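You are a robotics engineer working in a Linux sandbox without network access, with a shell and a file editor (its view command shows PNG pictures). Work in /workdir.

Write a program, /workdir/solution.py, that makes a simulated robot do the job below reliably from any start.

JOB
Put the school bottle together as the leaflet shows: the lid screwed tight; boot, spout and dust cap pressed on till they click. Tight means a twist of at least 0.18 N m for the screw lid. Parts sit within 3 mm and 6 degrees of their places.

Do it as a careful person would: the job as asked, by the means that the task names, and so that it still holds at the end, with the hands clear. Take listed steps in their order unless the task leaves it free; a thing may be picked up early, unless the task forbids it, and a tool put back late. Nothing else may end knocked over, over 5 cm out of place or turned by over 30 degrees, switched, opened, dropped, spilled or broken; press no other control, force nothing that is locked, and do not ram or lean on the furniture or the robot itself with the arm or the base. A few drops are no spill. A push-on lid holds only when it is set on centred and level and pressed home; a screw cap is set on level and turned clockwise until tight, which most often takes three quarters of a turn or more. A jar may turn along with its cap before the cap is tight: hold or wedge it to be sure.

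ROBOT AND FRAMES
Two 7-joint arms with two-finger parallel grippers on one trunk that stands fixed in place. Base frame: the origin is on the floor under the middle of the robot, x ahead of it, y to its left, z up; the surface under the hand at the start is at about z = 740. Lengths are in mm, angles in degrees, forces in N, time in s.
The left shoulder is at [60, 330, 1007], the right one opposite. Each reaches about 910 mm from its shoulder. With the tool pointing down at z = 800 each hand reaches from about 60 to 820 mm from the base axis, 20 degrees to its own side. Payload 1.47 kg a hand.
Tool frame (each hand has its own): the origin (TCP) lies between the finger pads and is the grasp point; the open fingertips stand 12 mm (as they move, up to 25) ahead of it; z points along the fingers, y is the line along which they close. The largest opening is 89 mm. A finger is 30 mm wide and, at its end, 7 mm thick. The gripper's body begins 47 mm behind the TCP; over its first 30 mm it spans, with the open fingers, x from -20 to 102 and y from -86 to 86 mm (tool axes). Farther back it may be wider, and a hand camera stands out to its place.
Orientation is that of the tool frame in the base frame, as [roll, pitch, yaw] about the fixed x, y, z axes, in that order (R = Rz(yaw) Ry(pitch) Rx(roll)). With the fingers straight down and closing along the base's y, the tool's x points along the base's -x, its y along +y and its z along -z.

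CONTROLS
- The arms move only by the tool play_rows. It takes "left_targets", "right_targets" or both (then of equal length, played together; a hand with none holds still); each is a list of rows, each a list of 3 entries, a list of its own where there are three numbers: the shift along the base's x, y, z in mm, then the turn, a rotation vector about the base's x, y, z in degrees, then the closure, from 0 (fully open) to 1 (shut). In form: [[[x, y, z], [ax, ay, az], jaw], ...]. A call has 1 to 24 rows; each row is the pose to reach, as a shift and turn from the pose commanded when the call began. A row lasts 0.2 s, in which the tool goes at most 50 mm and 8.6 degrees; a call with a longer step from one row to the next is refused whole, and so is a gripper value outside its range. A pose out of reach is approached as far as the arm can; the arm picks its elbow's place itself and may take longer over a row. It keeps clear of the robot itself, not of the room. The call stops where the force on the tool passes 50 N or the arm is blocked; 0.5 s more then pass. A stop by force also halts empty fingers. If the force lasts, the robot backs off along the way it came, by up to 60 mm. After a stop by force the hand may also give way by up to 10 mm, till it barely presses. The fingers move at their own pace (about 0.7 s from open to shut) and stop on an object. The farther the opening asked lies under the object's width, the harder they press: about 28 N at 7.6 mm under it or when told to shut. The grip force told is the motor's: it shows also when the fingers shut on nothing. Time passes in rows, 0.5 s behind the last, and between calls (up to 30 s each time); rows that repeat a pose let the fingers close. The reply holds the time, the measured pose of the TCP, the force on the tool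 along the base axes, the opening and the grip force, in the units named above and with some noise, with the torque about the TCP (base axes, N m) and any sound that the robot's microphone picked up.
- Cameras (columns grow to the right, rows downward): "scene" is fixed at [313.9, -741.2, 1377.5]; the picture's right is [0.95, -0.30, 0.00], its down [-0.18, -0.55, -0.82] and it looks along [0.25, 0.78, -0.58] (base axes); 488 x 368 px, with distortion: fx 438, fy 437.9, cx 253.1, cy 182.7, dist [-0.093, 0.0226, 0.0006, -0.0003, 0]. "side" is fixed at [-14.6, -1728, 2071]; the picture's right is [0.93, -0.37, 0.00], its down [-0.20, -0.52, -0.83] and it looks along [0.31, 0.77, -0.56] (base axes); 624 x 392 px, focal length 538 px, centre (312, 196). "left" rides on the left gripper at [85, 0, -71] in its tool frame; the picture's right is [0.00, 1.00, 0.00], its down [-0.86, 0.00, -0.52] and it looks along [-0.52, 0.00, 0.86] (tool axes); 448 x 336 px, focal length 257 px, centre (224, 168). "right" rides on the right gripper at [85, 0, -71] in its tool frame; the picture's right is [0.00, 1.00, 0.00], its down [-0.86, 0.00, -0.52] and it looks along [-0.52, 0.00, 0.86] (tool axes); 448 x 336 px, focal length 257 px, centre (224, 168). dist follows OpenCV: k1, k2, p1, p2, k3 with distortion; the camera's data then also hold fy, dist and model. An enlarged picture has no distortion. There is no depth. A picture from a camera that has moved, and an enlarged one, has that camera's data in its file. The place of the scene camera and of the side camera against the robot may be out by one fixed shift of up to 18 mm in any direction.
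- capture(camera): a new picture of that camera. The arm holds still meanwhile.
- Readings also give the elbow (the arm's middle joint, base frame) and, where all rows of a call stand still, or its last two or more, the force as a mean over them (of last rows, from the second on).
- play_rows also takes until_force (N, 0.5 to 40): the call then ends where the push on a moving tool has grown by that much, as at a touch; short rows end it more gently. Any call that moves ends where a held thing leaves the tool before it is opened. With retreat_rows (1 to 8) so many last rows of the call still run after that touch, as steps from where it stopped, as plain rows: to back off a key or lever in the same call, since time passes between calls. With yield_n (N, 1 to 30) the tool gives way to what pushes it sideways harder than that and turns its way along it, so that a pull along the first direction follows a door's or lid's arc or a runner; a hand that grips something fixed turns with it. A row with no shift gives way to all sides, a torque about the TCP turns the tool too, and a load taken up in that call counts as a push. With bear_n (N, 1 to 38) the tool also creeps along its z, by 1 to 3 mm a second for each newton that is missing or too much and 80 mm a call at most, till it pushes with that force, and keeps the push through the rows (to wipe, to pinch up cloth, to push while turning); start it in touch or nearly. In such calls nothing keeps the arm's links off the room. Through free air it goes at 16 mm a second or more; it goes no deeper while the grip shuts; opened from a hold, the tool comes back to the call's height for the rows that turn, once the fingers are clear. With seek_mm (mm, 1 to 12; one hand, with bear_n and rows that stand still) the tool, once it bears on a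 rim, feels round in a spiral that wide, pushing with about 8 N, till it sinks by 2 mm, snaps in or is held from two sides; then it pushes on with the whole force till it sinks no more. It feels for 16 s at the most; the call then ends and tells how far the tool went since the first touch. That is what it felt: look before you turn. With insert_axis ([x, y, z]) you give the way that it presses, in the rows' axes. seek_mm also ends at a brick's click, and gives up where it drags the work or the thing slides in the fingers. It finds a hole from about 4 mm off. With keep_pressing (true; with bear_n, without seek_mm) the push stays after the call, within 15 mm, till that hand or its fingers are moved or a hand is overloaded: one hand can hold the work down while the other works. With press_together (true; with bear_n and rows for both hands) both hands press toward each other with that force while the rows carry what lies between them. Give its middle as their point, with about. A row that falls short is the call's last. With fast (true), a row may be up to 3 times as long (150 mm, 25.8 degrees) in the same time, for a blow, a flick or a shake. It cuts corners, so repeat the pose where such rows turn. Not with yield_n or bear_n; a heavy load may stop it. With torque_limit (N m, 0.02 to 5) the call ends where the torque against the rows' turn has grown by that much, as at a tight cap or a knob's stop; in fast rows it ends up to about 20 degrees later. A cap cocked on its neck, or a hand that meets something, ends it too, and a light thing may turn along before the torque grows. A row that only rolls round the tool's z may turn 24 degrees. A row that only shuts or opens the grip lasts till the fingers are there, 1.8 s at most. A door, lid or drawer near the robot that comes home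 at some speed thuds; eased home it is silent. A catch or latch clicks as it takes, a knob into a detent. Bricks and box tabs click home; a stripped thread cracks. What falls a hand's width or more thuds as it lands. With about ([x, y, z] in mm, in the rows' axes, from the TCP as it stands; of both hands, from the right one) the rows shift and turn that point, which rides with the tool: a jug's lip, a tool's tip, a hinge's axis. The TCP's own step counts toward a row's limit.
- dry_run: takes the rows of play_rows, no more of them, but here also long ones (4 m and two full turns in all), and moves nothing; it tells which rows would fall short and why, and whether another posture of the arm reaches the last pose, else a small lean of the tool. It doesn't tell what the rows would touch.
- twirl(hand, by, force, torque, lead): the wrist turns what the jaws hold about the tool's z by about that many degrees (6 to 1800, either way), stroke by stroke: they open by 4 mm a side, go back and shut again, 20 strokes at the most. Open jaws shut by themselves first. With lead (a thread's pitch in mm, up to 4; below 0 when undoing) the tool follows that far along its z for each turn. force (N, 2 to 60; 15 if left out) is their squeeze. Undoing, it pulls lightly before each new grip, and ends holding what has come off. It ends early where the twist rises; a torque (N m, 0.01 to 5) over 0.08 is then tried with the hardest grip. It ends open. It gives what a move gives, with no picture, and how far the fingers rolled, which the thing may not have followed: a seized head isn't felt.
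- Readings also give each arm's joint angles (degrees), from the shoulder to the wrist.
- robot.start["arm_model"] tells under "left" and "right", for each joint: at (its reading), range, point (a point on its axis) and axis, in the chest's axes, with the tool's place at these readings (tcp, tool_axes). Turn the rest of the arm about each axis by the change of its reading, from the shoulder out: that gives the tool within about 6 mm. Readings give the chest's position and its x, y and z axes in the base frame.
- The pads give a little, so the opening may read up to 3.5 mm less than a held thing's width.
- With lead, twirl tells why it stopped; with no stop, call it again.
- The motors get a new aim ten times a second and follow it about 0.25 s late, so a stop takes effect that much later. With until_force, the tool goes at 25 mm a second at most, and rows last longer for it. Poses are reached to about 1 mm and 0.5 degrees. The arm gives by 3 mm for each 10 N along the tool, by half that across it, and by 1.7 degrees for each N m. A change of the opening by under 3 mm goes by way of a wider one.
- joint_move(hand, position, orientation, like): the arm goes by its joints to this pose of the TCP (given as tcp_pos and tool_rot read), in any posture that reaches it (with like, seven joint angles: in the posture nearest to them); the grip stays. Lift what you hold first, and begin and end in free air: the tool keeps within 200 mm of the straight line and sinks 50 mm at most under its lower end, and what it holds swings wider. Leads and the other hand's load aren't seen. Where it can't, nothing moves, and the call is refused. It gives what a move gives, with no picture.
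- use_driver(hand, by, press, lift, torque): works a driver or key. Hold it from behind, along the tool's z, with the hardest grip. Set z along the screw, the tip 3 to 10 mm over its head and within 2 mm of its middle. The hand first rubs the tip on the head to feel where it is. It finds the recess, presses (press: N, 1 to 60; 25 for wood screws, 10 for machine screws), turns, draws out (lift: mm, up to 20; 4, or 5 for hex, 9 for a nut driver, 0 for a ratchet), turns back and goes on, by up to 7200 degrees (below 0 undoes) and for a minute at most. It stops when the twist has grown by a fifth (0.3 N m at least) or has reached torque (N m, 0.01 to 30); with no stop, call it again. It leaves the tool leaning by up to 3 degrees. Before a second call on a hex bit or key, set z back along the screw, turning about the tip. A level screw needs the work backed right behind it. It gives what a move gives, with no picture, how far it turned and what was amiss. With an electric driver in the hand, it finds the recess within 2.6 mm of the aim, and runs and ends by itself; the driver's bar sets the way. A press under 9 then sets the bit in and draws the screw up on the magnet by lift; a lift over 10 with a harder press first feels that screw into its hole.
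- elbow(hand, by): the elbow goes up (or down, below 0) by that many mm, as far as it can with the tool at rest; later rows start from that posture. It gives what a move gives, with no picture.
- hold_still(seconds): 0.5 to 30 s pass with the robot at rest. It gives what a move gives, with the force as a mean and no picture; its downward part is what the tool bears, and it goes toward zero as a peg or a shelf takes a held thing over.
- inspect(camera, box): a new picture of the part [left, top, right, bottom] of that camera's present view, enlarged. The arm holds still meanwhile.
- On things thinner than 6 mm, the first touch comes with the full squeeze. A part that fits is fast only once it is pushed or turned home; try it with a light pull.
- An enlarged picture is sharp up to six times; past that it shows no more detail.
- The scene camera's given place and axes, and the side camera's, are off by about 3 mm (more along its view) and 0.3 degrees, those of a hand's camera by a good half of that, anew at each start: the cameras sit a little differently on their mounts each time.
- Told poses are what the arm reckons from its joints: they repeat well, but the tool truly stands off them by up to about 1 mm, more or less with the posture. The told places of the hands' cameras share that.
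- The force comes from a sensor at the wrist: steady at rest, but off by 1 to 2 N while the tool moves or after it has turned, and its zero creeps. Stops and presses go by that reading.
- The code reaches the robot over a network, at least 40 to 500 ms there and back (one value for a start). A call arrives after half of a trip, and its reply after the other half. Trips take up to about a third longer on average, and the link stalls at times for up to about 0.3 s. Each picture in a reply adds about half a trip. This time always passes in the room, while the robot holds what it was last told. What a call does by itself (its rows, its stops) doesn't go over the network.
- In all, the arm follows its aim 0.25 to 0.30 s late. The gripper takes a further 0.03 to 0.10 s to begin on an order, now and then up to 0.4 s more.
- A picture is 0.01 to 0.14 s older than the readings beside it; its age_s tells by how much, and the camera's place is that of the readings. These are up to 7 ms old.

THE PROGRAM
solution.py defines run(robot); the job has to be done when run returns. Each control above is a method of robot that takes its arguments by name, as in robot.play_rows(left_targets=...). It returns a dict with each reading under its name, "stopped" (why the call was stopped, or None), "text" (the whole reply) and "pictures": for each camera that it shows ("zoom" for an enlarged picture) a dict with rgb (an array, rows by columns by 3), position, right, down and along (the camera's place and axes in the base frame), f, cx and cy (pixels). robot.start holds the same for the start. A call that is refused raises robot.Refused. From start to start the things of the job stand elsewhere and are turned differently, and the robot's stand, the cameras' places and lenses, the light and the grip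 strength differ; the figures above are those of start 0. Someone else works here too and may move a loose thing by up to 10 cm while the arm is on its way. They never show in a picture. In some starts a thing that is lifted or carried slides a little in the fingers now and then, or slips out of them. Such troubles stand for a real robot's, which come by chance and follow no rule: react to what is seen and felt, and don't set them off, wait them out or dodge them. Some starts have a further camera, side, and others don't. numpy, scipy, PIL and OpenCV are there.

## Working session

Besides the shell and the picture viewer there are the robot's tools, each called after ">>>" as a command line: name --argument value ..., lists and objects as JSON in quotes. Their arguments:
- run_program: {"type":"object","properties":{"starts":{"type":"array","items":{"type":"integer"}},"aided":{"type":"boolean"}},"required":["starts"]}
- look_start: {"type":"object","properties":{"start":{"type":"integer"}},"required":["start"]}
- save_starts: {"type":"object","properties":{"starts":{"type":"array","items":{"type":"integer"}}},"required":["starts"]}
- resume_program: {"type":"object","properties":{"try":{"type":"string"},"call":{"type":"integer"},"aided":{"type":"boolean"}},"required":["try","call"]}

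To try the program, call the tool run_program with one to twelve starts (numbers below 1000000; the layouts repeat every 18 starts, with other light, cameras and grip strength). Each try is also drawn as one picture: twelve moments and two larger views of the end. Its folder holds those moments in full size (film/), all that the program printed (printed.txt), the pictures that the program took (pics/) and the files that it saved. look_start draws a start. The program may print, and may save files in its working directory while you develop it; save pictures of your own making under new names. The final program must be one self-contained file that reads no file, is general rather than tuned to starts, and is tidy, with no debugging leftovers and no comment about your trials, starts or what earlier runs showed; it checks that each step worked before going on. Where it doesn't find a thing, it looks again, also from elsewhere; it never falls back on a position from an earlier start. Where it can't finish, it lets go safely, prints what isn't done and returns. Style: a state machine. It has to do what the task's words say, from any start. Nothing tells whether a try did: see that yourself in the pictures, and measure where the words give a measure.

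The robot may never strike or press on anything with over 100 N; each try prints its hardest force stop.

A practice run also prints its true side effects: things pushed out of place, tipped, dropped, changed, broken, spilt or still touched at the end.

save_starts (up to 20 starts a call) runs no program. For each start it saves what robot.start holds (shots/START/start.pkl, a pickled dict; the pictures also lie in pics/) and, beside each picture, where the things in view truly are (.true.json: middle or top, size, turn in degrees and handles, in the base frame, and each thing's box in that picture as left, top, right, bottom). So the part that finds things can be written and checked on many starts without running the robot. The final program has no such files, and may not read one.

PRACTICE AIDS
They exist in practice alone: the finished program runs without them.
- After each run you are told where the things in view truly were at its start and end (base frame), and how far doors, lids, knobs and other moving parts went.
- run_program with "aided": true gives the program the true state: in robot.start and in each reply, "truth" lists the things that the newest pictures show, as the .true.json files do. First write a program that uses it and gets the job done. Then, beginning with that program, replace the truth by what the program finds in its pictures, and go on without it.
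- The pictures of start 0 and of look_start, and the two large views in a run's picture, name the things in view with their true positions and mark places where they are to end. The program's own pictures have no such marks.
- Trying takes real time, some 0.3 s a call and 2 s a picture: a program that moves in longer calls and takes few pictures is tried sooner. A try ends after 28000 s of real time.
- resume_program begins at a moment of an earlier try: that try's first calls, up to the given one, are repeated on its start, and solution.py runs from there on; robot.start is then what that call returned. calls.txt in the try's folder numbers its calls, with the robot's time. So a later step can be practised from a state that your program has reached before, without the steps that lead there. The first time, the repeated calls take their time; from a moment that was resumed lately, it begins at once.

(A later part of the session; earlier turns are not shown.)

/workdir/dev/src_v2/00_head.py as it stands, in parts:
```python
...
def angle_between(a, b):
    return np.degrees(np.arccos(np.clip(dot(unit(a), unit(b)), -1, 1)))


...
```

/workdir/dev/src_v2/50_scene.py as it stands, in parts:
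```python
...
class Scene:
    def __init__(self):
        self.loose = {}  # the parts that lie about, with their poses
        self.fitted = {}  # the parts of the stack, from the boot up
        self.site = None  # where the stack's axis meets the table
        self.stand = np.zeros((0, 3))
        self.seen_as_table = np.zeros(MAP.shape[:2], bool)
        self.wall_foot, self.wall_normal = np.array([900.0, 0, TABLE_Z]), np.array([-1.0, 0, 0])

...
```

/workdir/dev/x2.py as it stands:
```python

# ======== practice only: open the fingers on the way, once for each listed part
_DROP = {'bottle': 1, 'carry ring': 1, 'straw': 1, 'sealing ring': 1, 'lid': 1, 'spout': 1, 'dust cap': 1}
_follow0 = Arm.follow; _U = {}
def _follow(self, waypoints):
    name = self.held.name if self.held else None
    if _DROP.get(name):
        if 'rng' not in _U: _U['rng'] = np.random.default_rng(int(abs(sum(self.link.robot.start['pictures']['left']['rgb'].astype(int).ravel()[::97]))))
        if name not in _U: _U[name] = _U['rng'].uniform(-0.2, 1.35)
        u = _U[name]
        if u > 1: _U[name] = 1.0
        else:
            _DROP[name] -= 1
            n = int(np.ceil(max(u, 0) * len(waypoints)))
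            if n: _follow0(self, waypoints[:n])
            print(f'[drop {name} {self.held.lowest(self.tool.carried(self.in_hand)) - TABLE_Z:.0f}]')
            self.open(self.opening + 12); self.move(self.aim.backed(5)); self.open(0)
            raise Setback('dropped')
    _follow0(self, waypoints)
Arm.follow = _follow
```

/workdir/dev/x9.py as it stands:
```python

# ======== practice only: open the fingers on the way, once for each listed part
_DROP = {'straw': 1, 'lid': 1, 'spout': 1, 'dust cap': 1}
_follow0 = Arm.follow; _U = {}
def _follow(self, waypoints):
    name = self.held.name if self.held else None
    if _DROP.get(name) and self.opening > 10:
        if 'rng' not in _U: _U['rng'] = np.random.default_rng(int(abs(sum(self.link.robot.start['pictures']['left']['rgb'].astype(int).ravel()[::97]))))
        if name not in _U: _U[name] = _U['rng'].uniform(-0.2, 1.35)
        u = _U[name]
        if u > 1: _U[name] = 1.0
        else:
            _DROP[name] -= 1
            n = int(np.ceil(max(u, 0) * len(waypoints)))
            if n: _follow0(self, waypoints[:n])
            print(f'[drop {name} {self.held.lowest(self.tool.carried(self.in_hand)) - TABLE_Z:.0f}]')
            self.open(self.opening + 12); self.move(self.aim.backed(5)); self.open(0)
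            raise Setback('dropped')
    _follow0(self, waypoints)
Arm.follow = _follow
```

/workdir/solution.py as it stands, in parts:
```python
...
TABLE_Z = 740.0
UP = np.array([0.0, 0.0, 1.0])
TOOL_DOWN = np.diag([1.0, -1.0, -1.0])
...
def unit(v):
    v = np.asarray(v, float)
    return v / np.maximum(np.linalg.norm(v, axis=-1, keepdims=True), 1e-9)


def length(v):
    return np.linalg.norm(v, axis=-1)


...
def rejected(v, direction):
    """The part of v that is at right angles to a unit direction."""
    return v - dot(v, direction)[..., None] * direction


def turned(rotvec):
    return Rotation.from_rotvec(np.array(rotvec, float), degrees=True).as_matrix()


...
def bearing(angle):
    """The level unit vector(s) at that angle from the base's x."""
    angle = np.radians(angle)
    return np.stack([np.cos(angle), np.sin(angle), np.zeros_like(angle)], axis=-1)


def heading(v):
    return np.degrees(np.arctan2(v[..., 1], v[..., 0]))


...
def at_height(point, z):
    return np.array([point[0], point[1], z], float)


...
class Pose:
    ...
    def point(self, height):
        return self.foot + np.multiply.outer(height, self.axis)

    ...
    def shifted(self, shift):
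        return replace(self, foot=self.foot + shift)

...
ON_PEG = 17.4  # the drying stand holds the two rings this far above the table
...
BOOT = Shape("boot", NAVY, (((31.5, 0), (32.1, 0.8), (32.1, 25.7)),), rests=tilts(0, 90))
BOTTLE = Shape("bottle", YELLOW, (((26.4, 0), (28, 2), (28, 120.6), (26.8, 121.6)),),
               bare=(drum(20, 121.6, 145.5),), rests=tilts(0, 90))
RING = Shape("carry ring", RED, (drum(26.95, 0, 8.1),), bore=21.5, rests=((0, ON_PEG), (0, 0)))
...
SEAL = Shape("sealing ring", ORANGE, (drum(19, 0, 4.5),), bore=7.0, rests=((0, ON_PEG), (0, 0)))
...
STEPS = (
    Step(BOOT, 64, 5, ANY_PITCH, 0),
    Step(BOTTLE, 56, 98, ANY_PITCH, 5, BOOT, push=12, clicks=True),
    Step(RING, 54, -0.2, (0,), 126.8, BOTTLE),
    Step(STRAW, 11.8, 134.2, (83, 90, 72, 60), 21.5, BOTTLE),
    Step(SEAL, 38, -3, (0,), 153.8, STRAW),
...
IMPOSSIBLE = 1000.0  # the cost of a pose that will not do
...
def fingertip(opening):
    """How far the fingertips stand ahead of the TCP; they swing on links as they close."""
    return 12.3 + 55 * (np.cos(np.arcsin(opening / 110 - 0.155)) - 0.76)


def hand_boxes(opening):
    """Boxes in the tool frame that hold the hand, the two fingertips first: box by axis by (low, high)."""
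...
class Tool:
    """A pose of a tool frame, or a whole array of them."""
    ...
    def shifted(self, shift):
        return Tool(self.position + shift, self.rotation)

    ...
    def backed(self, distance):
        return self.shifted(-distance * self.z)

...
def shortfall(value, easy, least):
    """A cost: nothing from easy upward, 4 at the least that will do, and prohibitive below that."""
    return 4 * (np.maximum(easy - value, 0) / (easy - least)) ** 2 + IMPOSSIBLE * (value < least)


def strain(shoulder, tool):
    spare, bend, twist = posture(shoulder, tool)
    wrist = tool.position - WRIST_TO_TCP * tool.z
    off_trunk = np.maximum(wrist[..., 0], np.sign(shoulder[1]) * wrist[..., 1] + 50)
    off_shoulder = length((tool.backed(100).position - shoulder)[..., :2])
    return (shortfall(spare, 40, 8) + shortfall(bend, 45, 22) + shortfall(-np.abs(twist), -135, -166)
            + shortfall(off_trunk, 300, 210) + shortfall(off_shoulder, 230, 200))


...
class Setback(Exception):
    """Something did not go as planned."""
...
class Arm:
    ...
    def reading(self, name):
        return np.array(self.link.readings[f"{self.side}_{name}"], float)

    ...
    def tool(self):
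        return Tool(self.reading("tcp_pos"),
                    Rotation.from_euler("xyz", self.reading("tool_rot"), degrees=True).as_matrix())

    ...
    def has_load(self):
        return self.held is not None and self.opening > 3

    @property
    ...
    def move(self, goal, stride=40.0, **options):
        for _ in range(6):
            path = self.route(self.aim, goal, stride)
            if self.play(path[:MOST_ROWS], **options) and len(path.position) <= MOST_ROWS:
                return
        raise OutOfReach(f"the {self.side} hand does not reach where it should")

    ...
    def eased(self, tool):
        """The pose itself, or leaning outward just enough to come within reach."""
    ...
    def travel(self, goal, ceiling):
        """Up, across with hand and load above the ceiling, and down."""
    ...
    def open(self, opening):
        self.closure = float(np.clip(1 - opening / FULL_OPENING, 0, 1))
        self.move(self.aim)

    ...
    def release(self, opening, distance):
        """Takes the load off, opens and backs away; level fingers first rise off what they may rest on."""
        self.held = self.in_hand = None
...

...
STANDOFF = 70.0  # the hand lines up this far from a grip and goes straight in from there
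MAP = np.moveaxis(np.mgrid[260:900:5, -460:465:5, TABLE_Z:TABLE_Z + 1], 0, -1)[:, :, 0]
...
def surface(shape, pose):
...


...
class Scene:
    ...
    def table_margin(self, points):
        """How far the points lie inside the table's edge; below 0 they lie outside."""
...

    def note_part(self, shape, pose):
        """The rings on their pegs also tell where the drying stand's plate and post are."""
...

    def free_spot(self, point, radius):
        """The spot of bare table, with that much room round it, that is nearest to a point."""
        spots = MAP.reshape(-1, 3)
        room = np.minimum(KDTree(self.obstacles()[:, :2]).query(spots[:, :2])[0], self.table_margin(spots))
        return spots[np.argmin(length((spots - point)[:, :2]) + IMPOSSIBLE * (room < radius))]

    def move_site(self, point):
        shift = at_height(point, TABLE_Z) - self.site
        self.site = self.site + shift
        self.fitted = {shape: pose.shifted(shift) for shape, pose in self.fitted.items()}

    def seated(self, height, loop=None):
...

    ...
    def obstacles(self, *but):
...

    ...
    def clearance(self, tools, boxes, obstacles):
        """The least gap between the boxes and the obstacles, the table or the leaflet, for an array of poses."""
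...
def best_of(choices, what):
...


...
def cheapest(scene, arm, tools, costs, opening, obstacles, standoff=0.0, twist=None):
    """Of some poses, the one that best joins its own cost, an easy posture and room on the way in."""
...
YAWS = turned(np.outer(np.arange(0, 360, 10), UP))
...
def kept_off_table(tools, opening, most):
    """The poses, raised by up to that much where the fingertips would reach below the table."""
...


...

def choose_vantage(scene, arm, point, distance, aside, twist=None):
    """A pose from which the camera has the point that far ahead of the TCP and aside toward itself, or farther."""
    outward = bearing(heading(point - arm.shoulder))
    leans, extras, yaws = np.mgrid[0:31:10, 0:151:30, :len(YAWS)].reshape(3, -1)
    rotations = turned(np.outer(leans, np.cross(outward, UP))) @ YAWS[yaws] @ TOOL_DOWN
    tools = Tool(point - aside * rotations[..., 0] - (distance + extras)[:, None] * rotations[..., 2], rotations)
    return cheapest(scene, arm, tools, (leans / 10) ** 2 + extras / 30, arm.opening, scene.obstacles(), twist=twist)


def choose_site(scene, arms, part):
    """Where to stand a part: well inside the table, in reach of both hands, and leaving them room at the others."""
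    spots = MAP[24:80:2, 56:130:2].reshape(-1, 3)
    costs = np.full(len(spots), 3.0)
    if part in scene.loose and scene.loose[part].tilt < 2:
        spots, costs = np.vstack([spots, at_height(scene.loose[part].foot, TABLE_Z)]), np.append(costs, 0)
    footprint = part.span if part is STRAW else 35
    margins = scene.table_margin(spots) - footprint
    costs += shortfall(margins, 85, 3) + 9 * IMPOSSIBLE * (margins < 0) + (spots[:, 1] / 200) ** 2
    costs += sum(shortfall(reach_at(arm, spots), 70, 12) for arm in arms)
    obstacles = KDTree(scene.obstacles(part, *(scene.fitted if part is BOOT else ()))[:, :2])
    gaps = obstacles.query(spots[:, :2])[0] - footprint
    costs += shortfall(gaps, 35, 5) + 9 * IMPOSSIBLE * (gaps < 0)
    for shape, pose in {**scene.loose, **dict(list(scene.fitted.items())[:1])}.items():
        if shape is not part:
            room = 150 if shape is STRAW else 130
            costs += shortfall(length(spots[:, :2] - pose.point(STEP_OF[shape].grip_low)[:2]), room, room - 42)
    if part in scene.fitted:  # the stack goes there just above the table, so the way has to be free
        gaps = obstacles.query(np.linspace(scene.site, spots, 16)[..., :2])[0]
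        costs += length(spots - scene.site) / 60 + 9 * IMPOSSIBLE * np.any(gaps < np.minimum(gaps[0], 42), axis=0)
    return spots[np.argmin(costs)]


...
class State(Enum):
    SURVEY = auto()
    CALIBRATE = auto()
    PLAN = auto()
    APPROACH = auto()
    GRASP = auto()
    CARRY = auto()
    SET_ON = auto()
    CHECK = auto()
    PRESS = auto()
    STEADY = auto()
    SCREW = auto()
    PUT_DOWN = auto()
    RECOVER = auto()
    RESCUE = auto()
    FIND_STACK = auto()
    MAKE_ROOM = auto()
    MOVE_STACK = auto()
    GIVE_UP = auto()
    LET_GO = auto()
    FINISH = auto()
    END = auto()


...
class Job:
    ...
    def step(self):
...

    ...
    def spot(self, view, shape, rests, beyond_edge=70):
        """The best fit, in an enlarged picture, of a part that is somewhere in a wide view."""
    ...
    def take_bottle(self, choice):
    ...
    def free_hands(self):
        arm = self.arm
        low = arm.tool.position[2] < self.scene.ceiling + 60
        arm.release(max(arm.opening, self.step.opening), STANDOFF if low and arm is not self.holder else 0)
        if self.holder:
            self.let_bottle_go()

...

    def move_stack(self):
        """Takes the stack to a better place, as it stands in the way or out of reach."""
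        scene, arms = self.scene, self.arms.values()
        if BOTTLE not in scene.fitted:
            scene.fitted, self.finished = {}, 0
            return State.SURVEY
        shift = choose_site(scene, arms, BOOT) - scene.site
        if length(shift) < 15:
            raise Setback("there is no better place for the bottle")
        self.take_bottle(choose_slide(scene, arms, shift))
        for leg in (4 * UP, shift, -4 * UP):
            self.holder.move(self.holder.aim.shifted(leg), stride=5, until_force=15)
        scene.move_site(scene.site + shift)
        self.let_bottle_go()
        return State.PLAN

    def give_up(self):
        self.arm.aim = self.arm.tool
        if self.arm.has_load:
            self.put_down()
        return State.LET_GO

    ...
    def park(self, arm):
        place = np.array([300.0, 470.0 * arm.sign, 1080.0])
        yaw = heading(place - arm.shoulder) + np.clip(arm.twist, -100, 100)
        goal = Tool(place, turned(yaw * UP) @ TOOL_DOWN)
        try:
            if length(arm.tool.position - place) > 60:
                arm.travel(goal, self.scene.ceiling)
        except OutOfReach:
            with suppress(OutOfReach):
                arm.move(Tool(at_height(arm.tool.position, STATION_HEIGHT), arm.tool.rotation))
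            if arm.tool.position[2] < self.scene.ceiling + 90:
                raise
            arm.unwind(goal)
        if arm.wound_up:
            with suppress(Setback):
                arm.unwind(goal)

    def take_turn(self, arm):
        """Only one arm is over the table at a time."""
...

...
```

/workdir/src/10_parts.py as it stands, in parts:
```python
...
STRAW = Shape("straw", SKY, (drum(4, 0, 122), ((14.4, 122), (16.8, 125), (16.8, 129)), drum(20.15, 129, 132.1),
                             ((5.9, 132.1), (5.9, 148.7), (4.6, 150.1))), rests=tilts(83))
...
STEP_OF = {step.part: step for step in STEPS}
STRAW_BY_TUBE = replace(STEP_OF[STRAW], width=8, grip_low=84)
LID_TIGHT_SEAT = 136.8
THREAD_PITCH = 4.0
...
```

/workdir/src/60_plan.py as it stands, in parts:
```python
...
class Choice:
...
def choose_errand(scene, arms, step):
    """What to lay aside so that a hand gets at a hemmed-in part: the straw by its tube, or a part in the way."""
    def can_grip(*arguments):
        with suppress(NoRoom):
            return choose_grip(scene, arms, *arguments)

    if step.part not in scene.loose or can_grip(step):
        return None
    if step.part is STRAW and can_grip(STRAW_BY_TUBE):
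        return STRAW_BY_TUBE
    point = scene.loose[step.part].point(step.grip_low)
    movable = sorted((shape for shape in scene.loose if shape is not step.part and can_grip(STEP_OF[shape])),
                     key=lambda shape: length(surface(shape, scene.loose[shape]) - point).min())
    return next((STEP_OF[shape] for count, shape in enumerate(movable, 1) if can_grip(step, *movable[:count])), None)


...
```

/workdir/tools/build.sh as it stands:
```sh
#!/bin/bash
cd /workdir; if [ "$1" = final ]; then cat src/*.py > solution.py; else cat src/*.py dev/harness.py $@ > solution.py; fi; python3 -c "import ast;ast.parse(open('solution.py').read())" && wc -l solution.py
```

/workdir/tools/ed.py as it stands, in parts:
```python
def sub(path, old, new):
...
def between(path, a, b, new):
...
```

View /workdir/view/a.png

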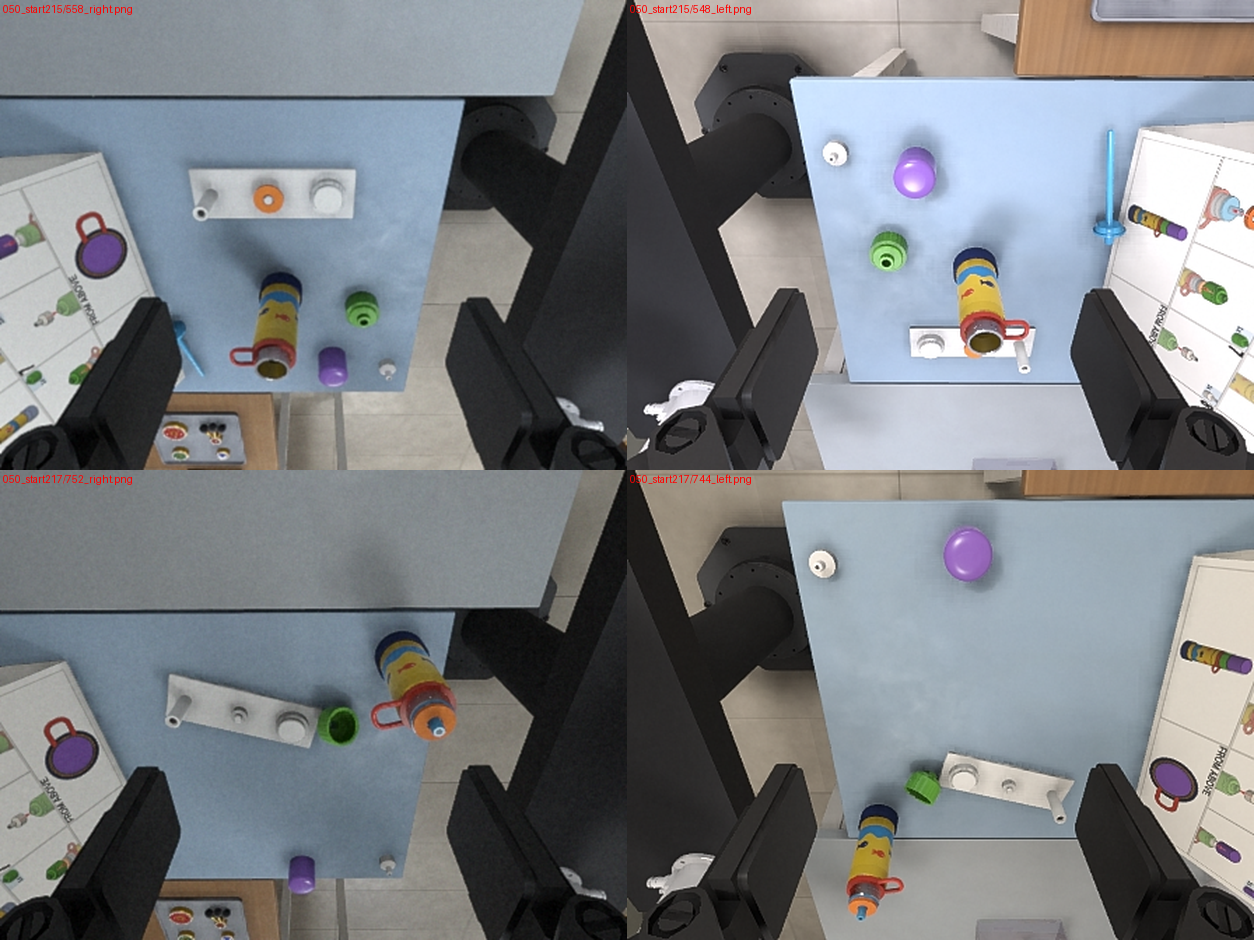

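```bash
cd /workdir/tools && cat > e.py <<'EOF'
from ed import *
sub(A, "return self.held is not None and self.opening > 3\n", 'return self.held is not None and self.opening > 3 and self.reading("grip_force") > 5\n')
sub(N, '''    off_trunk = np.maximum(wrist[..., 0], np.sign(shoulder[1]) * wrist[..., 1] + 50)
''', '''    on_own_side = np.sign(shoulder[1]) * wrist[..., 1]
    off_trunk = np.maximum(wrist[..., 0], on_own_side + 50)
''')
sub(N, "shortfall(off_shoulder, 230, 200))", "shortfall(off_shoulder, 230, 200) + shortfall(on_own_side, -200, -270))")
between(S, "    def free_spot(self", "    def move_site(", '''    def room(self, spots, *but):
        """How much bare table there is all round each spot."""
        return np.minimum(KDTree(self.obstacles(*but)[:, :2]).query(spots[:, :2])[0], self.table_margin(spots))

    def free_spot(self, point, radius):
        """The spot with that much room that is nearest to a point."""
        spots = MAP.reshape(-1, 3)
        return spots[np.argmin(length((spots - point)[:, :2]) + IMPOSSIBLE * (self.room(spots) < radius))]

''')
between(L, "def choose_vantage(", "def choose_site(", '''def downward_rotations(arm, point):
    """Rotations of a tool over a point, at all yaws, upright or leaning outward; and the lean of each."""
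    leans, yaws = np.mgrid[0:31:10, :len(YAWS)].reshape(2, -1)
    return turned(np.outer(leans, np.cross(bearing(heading(point - arm.shoulder)), UP))) @ YAWS[yaws] @ TOOL_DOWN, leans


def choose_vantage(scene, arm, point, distance, aside, twist=None):
    """A pose from which the camera has the point that far ahead of the TCP and aside toward itself, or farther."""
    rotations, leans = downward_rotations(arm, point)
    index, extras = np.mgrid[:len(leans), 0:151:30].reshape(2, -1)
    tools = Tool(point - aside * rotations[..., 0], rotations)[index].backed((distance + extras)[:, None])
    costs = (leans[index] / 10) ** 2 + extras / 30
    return cheapest(scene, arm, tools, costs, arm.opening, scene.obstacles(), twist=twist)


def shove_of(tool):
    """The level stroke with which the flat of the shut fingers pushes."""
    return 65 * unit(rejected(tool.rotation[..., 1], UP))


def choose_shove(scene, arm, step):
    """Where the shut fingers go down behind a part, so as to push it toward open table."""
    pose = scene.loose[step.part]
    target, points = pose.point(step.grip_low), surface(step.part, pose)
    rotations, leans = downward_rotations(arm, target)
    tools = Tool(at_height(target, min(target[2], TABLE_Z + 13)), rotations).backed(fingertip(0))
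    ways = unit(shove_of(tools))
    in_line = np.abs(np.cross(ways, UP) @ (target - points).T) < 18
    behind = np.max(in_line * (ways @ (target - points).T), axis=1, keepdims=True) + 18
    tools = kept_off_table(tools.shifted(-behind * ways), 0, 10)
    rooms = np.array([scene.room(target + share * shove_of(tools), step.part) for share in (0, 0.3, 0.6, 0.9, 2)])
    gaps = scene.clearance(tools.shifted(shove_of(tools)), hand_boxes(0), scene.obstacles(step.part))
    costs = (leans / 20) ** 2 + (200 - rooms.mean(axis=0)) / 3 + shortfall(gaps, 28, 3)
    costs += IMPOSSIBLE * np.any(rooms[:-1] < rooms[0] - 3, axis=0)
    return cheapest(scene, arm, tools, costs, 0, scene.obstacles(), STANDOFF)


''')
sub(J, "    MOVE_STACK = auto()\n", "    MOVE_STACK = auto()\n    SHOVE = auto()\n")
between(J, "    def move_stack(self):", "        self.take_bottle(choose_slide", '''    def move_stack(self):
        """Takes the stack to a better place, as it stands in the way or out of reach."""
        scene, arms = self.scene, self.arms.values()
        shift = choose_site(scene, arms, BOOT) - scene.site
        if length(shift) < 15:
            return State.SHOVE
        if BOTTLE not in scene.fitted:
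            scene.fitted, self.finished = {}, 0
            return State.SURVEY
''')
sub(J, "    def give_up(self):", '''    def shove(self):
        """Gently pushes a part away from something that it lies against."""
        scene, part = self.scene, self.step.part
        if part not in scene.loose:
            raise Setback("there is no better place for the bottle")
        choice = best_of([choose_shove(scene, arm, self.step) for arm in self.arms.values()], f"to push the {part.name}")
        arm = self.take_turn(choice.arm)
        arm.open(0)
        arm.travel(arm.eased(choice.tool.backed(STANDOFF)), scene.ceiling)
        for goal in (choice.tool, choice.tool.shifted(shove_of(choice.tool))):
            arm.move(goal, stride=3, until_force=5)
        arm.move(arm.eased(arm.aim.backed(STANDOFF)), stride=15)
        return State.SURVEY

    def give_up(self):''')
sub(J, '''        arm.release(max(arm.opening, self.step.opening), STANDOFF if low and arm is not self.holder else 0)
''', '''        with suppress(OutOfReach):
            arm.release(max(arm.opening, self.step.opening), STANDOFF if low and arm is not self.holder else 0)
''')
EOF
python3 e.py && cd .. && tools/build.sh final && python3 tools/lint.py && awk 'length>120{print FILENAME": "FNR": "length}' solution.py
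sed -i 's/self.open(self.opening + 12); self.move(self.aim.backed(5)); self.open(0)/h, self.held = self.held, None; self.open(self.opening + 12); self.move(self.aim.backed(12)); self.open(0); self.held = h/' dev/x2.py dev/x9.py
cat > dev/x7.py <<'EOF'
# dev: resume with the stack partly built; state from the truth
_init7 = Job.__init__
def _i7(self, robot):
    _init7(self, robot)
    n, site, loop, ring, seal = _CASE
    s = self.scene; self.finished = n; s.site = np.array([*site, 740.]); self._until = n + 1
    for st in STEPS[:n]: s.fitted[st.part] = s.seated(st.seat, bearing(float(loop)) if st.part is RING else None)
    sp = np.array([*seal, 740 + ON_PEG]); rp = sp + 76 * unit(np.array([*ring, sp[2]]) - sp)
    s.note_part(RING, Pose(rp, UP)); s.note_part(SEAL, Pose(sp, UP)); s.loose.clear()
    for a in self.arms.values(): a.calibrated = n >= 7
Job.__init__ = _i7
_adv7 = Job.advance
def _a7(self):
    s = _adv7(self)
    return State.FINISH if self.finished >= self._until else s
Job.advance = _a7
EOF
echo "_CASE = (3, (570, 0), 1, (489, -160), (578, -160))" > dev/c.py; tools/build.sh dev/c.py dev/x7.py; grep -n "^MOVE_STACK" runs/050_start21[57]/log.txt | head -8
```

```text
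1942 solution.py
never loaded: ['_', '__getitem__', '__init__']
line 1865 121
triple blanks 0
[(1355, '    def run(self):'), (1941, 'def run(robot):'), (1942, '    Job(robot).run()')]
solution.py: 1865: 121
2018 solution.py
runs/050_start215/log.txt:458:MOVE_STACK straw right #367 t542.0
runs/050_start215/log.txt:500:MOVE_STACK straw right #395 t581.4
runs/050_start215/log.txt:544:MOVE_STACK straw right #423 t620.4
runs/050_start215/log.txt:588:MOVE_STACK straw right #451 t659.2
runs/050_start215/log.txt:633:MOVE_STACK straw right #479 t698.2
runs/050_start215/log.txt:675:MOVE_STACK straw right #507 t735.8
runs/050_start217/log.txt:705:MOVE_STACK lid right #571 t714.5
runs/050_start217/log.txt:723:MOVE_STACK lid right #586 t744.4
```

>>> resume_program --try "050_start215" --call 367 --aided true

```text
start 215: the program ran to its end; ended at 1979 s after 670 calls; force stops 0; side effects: none; picture: runs/051_start215/film.png
truly, at the start (base frame, mm): bottle boot middle [617.0, -61.0, 753.0], turned 3.0 degrees; carry ring middle [489.0, -160.0, 762.0], turned -180.0 degrees; drinking straw middle [485.0, -268.0, 753.0], turned 117.0 degrees; sealing ring middle [578.0, -160.0, 760.0], turned 90.0 degrees; school bottle middle [683.0, 84.0, 813.0], turned -14.0 degrees; screw lid middle [446.0, 32.0, 761.0], turned -40.0 degrees; drinking spout middle [391.0, 173.0, 755.0], turned -26.0 degrees; dust cap middle [539.0, 97.0, 764.0], turned 74.0 degrees; drying stand middle [573.0, -160.0, 770.0], turned -90.0 degrees; plait tassel middle [723.0, 372.0, 754.0], turned -90.0 degrees
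truly, at the end (base frame, mm): bottle boot middle [570.0, 0.0, 753.0], turned -177.0 degrees; carry ring middle [583.0, 0.0, 871.0], turned 1.0 degrees; drinking straw middle [735.0, 128.0, 753.0], turned 15.0 degrees; sealing ring middle [578.0, -160.0, 760.0], turned 90.0 degrees; school bottle middle [570.0, 0.0, 818.0], turned 127.0 degrees; screw lid middle [446.0, 32.0, 761.0], turned -40.0 degrees; drinking spout middle [391.0, 173.0, 755.0], turned -26.0 degrees; dust cap middle [488.0, 154.0, 764.0], turned 74.0 degrees
PLAN: no hand finds room or reach for the straw x24; Not done: straw, sealing ring, lid, spout, dust cap.
```

```bash
cd /workdir && python3 tools/show.py 51_215 "MOVE_STACK" 22 0 | cut -c1-220 | head -70; echo "_CASE = (5, (410, -171), 14, (538, -63), (624, -87))" > dev/c.py; tools/build.sh dev/c.py dev/x7.py
```

```text
MOVE_STACK straw right #66
SHOVE straw right #66
#67 r 1 [519.9 -269.9 1099.8] [179.8 -0.1 -90.1] w 0.0 F [-0.4 -0.6 0.4]
#68 r 15 [658.9 160.1 939.9] [-174.0 -29.5 18.6] w 0.0 F [-0.6 -1.8 2.2]
#69 r 3 [660.0 159.6 835.2] [-174.0 -29.5 18.5] w 0.0 F [-1.3 -2.1 2.2]
#70 r elbow0 [660.0 159.6 835.7] [-173.9 -29.4 18.5] w 0.0 F [-1.6 -1.6 1.9] !! right hand out of reach approached as far as the arm can: row 1
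#71 r 21 [686.2 174.9 781.8] [-174.0 -29.4 18.5] w 0.0 F [0.0 -0.1 0.3]
#72 r 3 [690.5 177.8 774.5] [-173.9 -29.4 18.5] w 0.0 F [0.3 -0.3 -0.1]
#73 r 21 [712.9 119.4 773.5] [-173.9 -29.3 18.5] w 0.0 F [-0.1 0.2 -0.4]
#74 r 1 [713.4 117.0 774.0] [-173.9 -29.3 18.5] w 0.0 F [-0.3 -0.4 0.1]
#75 r 5 [683.7 99.1 835.0] [-173.9 -29.4 18.5] w 0.0 F [-0.4 0.1 0.0]
SURVEY straw right #75
#76 r 3 [683.1 99.2 938.0] [-173.9 -29.3 18.5] w 0.0 F [-0.2 0.0 0.3]
#77 r 18 [300.5 -469.9 1079.6] [179.5 0.1 -54.4] w 0.0 F [0.4 1.1 -0.7]
#78 l 1 [300.2 470.2 1079.9] [-179.8 0.3 130.3] w 88.3 F [0.2 0.3 -0.2]
#79 l 9 [519.3 231.0 1099.7] [-179.9 -0.4 90.1] w 88.3 F [0.7 0.6 -0.6]
fit40 #82 straw q0.94 n253 at [735.4 127.9 753.3] tilt 83.2 err [ 0.4 -0.1 0.3] true tilt 83
fit41 #83 lid q0.95 n171 at [446.2 31.4 760.5] tilt 0.0 err [ 0.2 -0.6 -0.5] true tilt 0
fit47 #84 spout q0.90 n140 at [390.6 172.9 755.6] tilt 0.0 err [-0.4 -0.1 0.6] true tilt 0
fit53 #85 dust cap q0.97 n236 at [488.1 153.8 763.8] tilt 0.0 err [ 0.1 -0.2 -0.2] true tilt 0
#86 l 9 [301.0 468.8 1080.3] [179.9 0.0 130.2] w 88.3 F [0.3 0.2 -0.5]
#87 r 1 [300.4 -470.0 1079.5] [179.5 0.1 -54.4] w 88.3 F [0.5 1.3 -0.3]
2018 solution.py
```

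>>> resume_program --try "050_start217" --call 586 --aided true

```text
start 217: the program ran to its end; ended at 1032 s after 183 calls; force stops 0; side effects: none; picture: runs/052_start217/film.png
truly, at the start (base frame, mm): bottle boot middle [642.0, 37.0, 753.0], turned 27.0 degrees; carry ring middle [538.0, -63.0, 762.0], turned 164.0 degrees; drinking straw middle [414.0, -16.0, 753.0], turned 170.0 degrees; sealing ring middle [624.0, -87.0, 760.0], turned 74.0 degrees; school bottle middle [607.0, 143.0, 813.0], turned 6.0 degrees; screw lid middle [499.0, 142.0, 761.0], turned -14.0 degrees; drinking spout middle [385.0, 245.0, 755.0], turned 141.0 degrees; dust cap middle [545.0, 258.0, 764.0], turned -87.0 degrees; drying stand middle [619.0, -86.0, 770.0], turned -106.0 degrees; plait tassel middle [723.0, 422.0, 754.0], turned -90.0 degrees
truly, at the end (base frame, mm): bottle boot middle [409.0, -176.0, 753.0], turned -138.0 degrees; carry ring middle [422.0, -174.0, 871.0], turned 7.0 degrees; drinking straw middle [408.0, -176.0, 837.0], turned 122.0 degrees; sealing ring middle [408.0, -176.0, 896.0], turned 139.0 degrees; school bottle middle [409.0, -176.0, 818.0], turned -71.0 degrees; screw lid middle [409.0, -176.0, 897.0], turned -87.0 degrees; drinking spout middle [385.0, 245.0, 755.0], turned 141.0 degrees; dust cap middle [545.0, 258.0, 764.0], turned -87.0 degrees
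The lid bears 0.38 N m.; Not done: spout, dust cap.
```

```bash
cd /workdir && python3 tools/show.py 52_217 "MOVE_STACK" 18 0 | cut -c1-220 | head -50
```

```text
Traceback (most recent call last):
  File "/workdir/tools/show.py", line 18, in <module>
    k=next(i for i,l in enumerate(out) if re.search(pat,l))
StopIteration
```

```bash
cd /workdir/tools && cat > e.py <<'EOF'
from ed import *
sub(P, "STRAW_BY_TUBE = replace(STEP_OF[STRAW], width=8, grip_low=84)\n", "STRAW_BY_TUBE = tuple(replace(STEP_OF[STRAW], width=8, grip_low=low) for low in (84, 50, 16))\n")
sub(L, '''    if step.part is STRAW and can_grip(STRAW_BY_TUBE):
        return STRAW_BY_TUBE
''', '''    for other_grip in STRAW_BY_TUBE:
        if step.part is STRAW and can_grip(other_grip):
            return other_grip
''')
sub(L, '''def choose_shove(scene, arm, step):
    """Where the shut fingers go down behind a part, so as to push it toward open table."""''', '''def choose_shove(scene, arm, step):
    """Where the shut fingers go down behind a part, so as to push it toward open table, in a way not yet tried."""''')
sub(L, '''    costs = (leans / 20) ** 2 + (200 - rooms.mean(axis=0)) / 3 + shortfall(gaps, 28, 3)
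''', '''    costs = (leans / 20) ** 2 + (200 - rooms.mean(axis=0) + behind[:, 0]) / 3 + shortfall(gaps, 28, 3)
    costs += sum(40 * (angle_between(ways, stroke) < 25) for stroke in scene.shoves)
''')
sub(S, "        self.stand = np.zeros((0, 3))\n", "        self.shoves = []  # the strokes with which parts have been pushed\n        self.stand = np.zeros((0, 3))\n")
between(J, "        choice = best_of([choose_shove", "        arm.move(arm.eased(arm.aim.backed(STANDOFF)), stride=15)", '''        choices = [choose_shove(scene, arm, self.step) for arm in self.arms.values()]
        choice = best_of(choices, f"to push the {part.name}")
        arm, stroke = self.take_turn(choice.arm), shove_of(choice.tool)
        scene.shoves.append(stroke)
        arm.open(0)
        arm.travel(arm.eased(choice.tool.backed(STANDOFF)), scene.ceiling)
        for goal in (choice.tool, choice.tool.shifted(stroke)):
            arm.move(goal, stride=4, until_force=5)
''')
EOF
python3 e.py && cd .. && tools/build.sh final && python3 tools/lint.py; echo "_CASE = (3, (570, 0), 1, (489, -160), (578, -160)); MOST_ATTEMPTS = 10" > dev/c.py; tools/build.sh dev/c.py dev/x7.py
```

```text
1947 solution.py
never loaded: ['_', '__getitem__', '__init__']
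triple blanks 0
[(1358, '    def run(self):'), (1946, 'def run(robot):'), (1947, '    Job(robot).run()')]
2023 solution.py
```

>>> resume_program --try "050_start215" --call 367 --aided true

```text
start 215: the program ran to its end; ended at 940 s after 217 calls; force stops 0; side effects: none; picture: runs/053_start215/film.png
truly, at the start (base frame, mm): bottle boot middle [617.0, -61.0, 753.0], turned 3.0 degrees; carry ring middle [489.0, -160.0, 762.0], turned -180.0 degrees; drinking straw middle [485.0, -268.0, 753.0], turned 117.0 degrees; sealing ring middle [578.0, -160.0, 760.0], turned 90.0 degrees; school bottle middle [683.0, 84.0, 813.0], turned -14.0 degrees; screw lid middle [446.0, 32.0, 761.0], turned -40.0 degrees; drinking spout middle [391.0, 173.0, 755.0], turned -26.0 degrees; dust cap middle [539.0, 97.0, 764.0], turned 74.0 degrees; drying stand middle [573.0, -160.0, 770.0], turned -90.0 degrees; plait tassel middle [723.0, 372.0, 754.0], turned -90.0 degrees
truly, at the end (base frame, mm): bottle boot middle [570.0, 0.0, 753.0], turned -177.0 degrees; carry ring middle [583.0, 0.0, 871.0], turned 1.0 degrees; drinking straw middle [735.0, 128.0, 753.0], turned 15.0 degrees; sealing ring middle [578.0, -160.0, 760.0], turned 90.0 degrees; school bottle middle [570.0, 0.0, 818.0], turned 127.0 degrees; screw lid middle [446.0, 32.0, 761.0], turned -40.0 degrees; drinking spout middle [391.0, 173.0, 755.0], turned -26.0 degrees; dust cap middle [488.0, 154.0, 764.0], turned 74.0 degrees
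PLAN: no hand finds room or reach for the straw x6; SHOVE: no hand finds room or reach to push the straw x2; Not done: straw, sealing ring, lid, spout, dust cap.
```

```bash
cd /workdir && grep -E "^[A-Z]|fit.* straw " runs/053_start215/log.txt | sed -e 's/ d \[.*\] err/ err/' | cut -c1-150 | head -60
```

```text
SURVEY straw left #0 t542.6
  fit0 #6 straw q0.94 n255 at [734.1 126.5 752.4] tilt 84.3 err [-0.9 -1.5 -0.6] true tilt 83
CALIBRATE straw right #15 t562.8
SURVEY straw left #51 t621.7
  fit21 #57 straw q0.92 n248 at [734.8 126.7 753.3] tilt 83.0 err [-0.2 -1.3  0.3] true tilt 83
PLAN straw right #66 t646.5
PRINT PLAN: no hand finds room or reach for the straw
MAKE_ROOM straw right #66 t646.5
MOVE_STACK straw right #66 t646.5
SHOVE straw right #66 t646.5
SURVEY straw right #73 t670.2
  fit40 #80 straw q0.92 n250 at [735.1 127.  753.3] tilt 83.2 err [ 0.1 -1.   0.3] true tilt 83
PLAN straw right #89 t694.9
PRINT PLAN: no hand finds room or reach for the straw
MAKE_ROOM straw right #89 t694.9
MOVE_STACK straw right #89 t694.9
SHOVE straw right #89 t694.9
SURVEY straw right #95 t720.9
  fit59 #102 straw q0.94 n255 at [735.1 127.2 753.3] tilt 83.2 err [ 0.1 -0.8  0.3] true tilt 83
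PLAN straw right #111 t746.6
PRINT PLAN: no hand finds room or reach for the straw
MAKE_ROOM straw right #111 t746.6
MOVE_STACK straw right #111 t746.6
SHOVE straw right #111 t746.6
SURVEY straw right #118 t771.2
  fit78 #125 straw q0.92 n251 at [735.3 127.1 753.4] tilt 83.2 err [ 0.3 -0.9  0.4] true tilt 83
PLAN straw right #134 t796.9
PRINT PLAN: no hand finds room or reach for the straw
MAKE_ROOM straw right #134 t796.9
MOVE_STACK straw right #134 t796.9
SHOVE straw right #134 t796.9
SURVEY straw right #141 t821.5
  fit97 #148 straw q0.95 n254 at [735.2 127.  753.4] tilt 83.2 err [ 0.2 -1.   0.4] true tilt 83
PLAN straw right #157 t847.7
PRINT PLAN: no hand finds room or reach for the straw
MAKE_ROOM straw right #157 t847.7
MOVE_STACK straw right #157 t847.7
SHOVE straw right #157 t847.7
PRINT SHOVE: no hand finds room or reach to push the straw
RECOVER straw right #157 t847.7
FIND_STACK straw right #161 t857.6
SURVEY straw right #169 t865.9
  fit118 #175 straw q0.92 n254 at [735.3 127.2 753.4] tilt 83.1 err [ 0.3 -0.8  0.4] true tilt 83
PLAN straw right #184 t889.4
PRINT PLAN: no hand finds room or reach for the straw
MAKE_ROOM straw right #184 t889.4
MOVE_STACK straw right #184 t889.4
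SHOVE straw right #184 t889.4
PRINT SHOVE: no hand finds room or reach to push the straw
RECOVER straw right #184 t889.4
FIND_STACK straw right #188 t898.9
SURVEY straw right #197 t906.4
  fit140 #203 straw q0.93 n250 at [735.1 127.  753.3] tilt 83.2 err [ 0.1 -1.   0.3] true tilt 83
GIVE_UP straw right #212 t931.0
LET_GO straw right #212 t931.0
FINISH straw right #216 t937.1
PRINT Not done: straw, sealing ring, lid, spout, dust cap.
```

```bash
cd /workdir; ls; ls src dev tools; wc -l src/*; grep -n -i "shove" src/*.py
```

```text
dev
pics
runs
shots
solution.py
src
start0
tools
view
dev:
c.py
e1.py
e2.py
e3.py
e4.py
e5.py
e6.py
e7.py
e8.py
e9.py
final_v2.py
harness.py
lib0.py
lib1.py
peek.py
r1.py
src_v0
src_v1
src_v2
x1.py
x2.py
x3.py
x4.py
x5.py
x6.py
x7.py
x8.py
x9.py

src:
00_head.py
10_parts.py
20_vision.py
30_hand.py
40_arm.py
50_scene.py
60_plan.py
70_job.py

tools:
F.py
S.py
after.sh
build.sh
colstat.py
e.py
ed.py
ev.sh
lint.py
mont.py
pic.py
pics.sh
poses.py
prof.py
seg.sh
show.py
t1.py
t10.py
t11.py
t12.py
t13.py
t14.py
t15.py
t16.py
t2.py
t3.py
t4.py
t5.py
t6.py
t7.py
t8.py
t9.py
truth.py
zerr.py
  106 src/00_head.py
  131 src/10_parts.py
  343 src/20_vision.py
  116 src/30_hand.py
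  238 src/40_arm.py
  147 src/50_scene.py
  221 src/60_plan.py
  645 src/70_job.py
 1947 total
src/50_scene.py:35:        self.shoves = []  # the strokes with which parts have been pushed
src/60_plan.py:176:def shove_of(tool):
src/60_plan.py:181:def choose_shove(scene, arm, step):
src/60_plan.py:187:    ways = unit(shove_of(tools))
src/60_plan.py:191:    rooms = np.array([scene.room(target + share * shove_of(tools), step.part) for share in (0, 0.3, 0.6, 0.9, 2)])
src/60_plan.py:192:    gaps = scene.clearance(tools.shifted(shove_of(tools)), hand_boxes(0), scene.obstacles(step.part))
src/60_plan.py:194:    costs += sum(40 * (angle_between(ways, stroke) < 25) for stroke in scene.shoves)
src/70_job.py:21:    SHOVE = auto()
src/70_job.py:550:            return State.SHOVE
src/70_job.py:561:    def shove(self):
src/70_job.py:566:        choices = [choose_shove(scene, arm, self.step) for arm in self.arms.values()]
src/70_job.py:568:        arm, stroke = self.take_turn(choice.arm), shove_of(choice.tool)
src/70_job.py:569:        scene.shoves.append(stroke)
```

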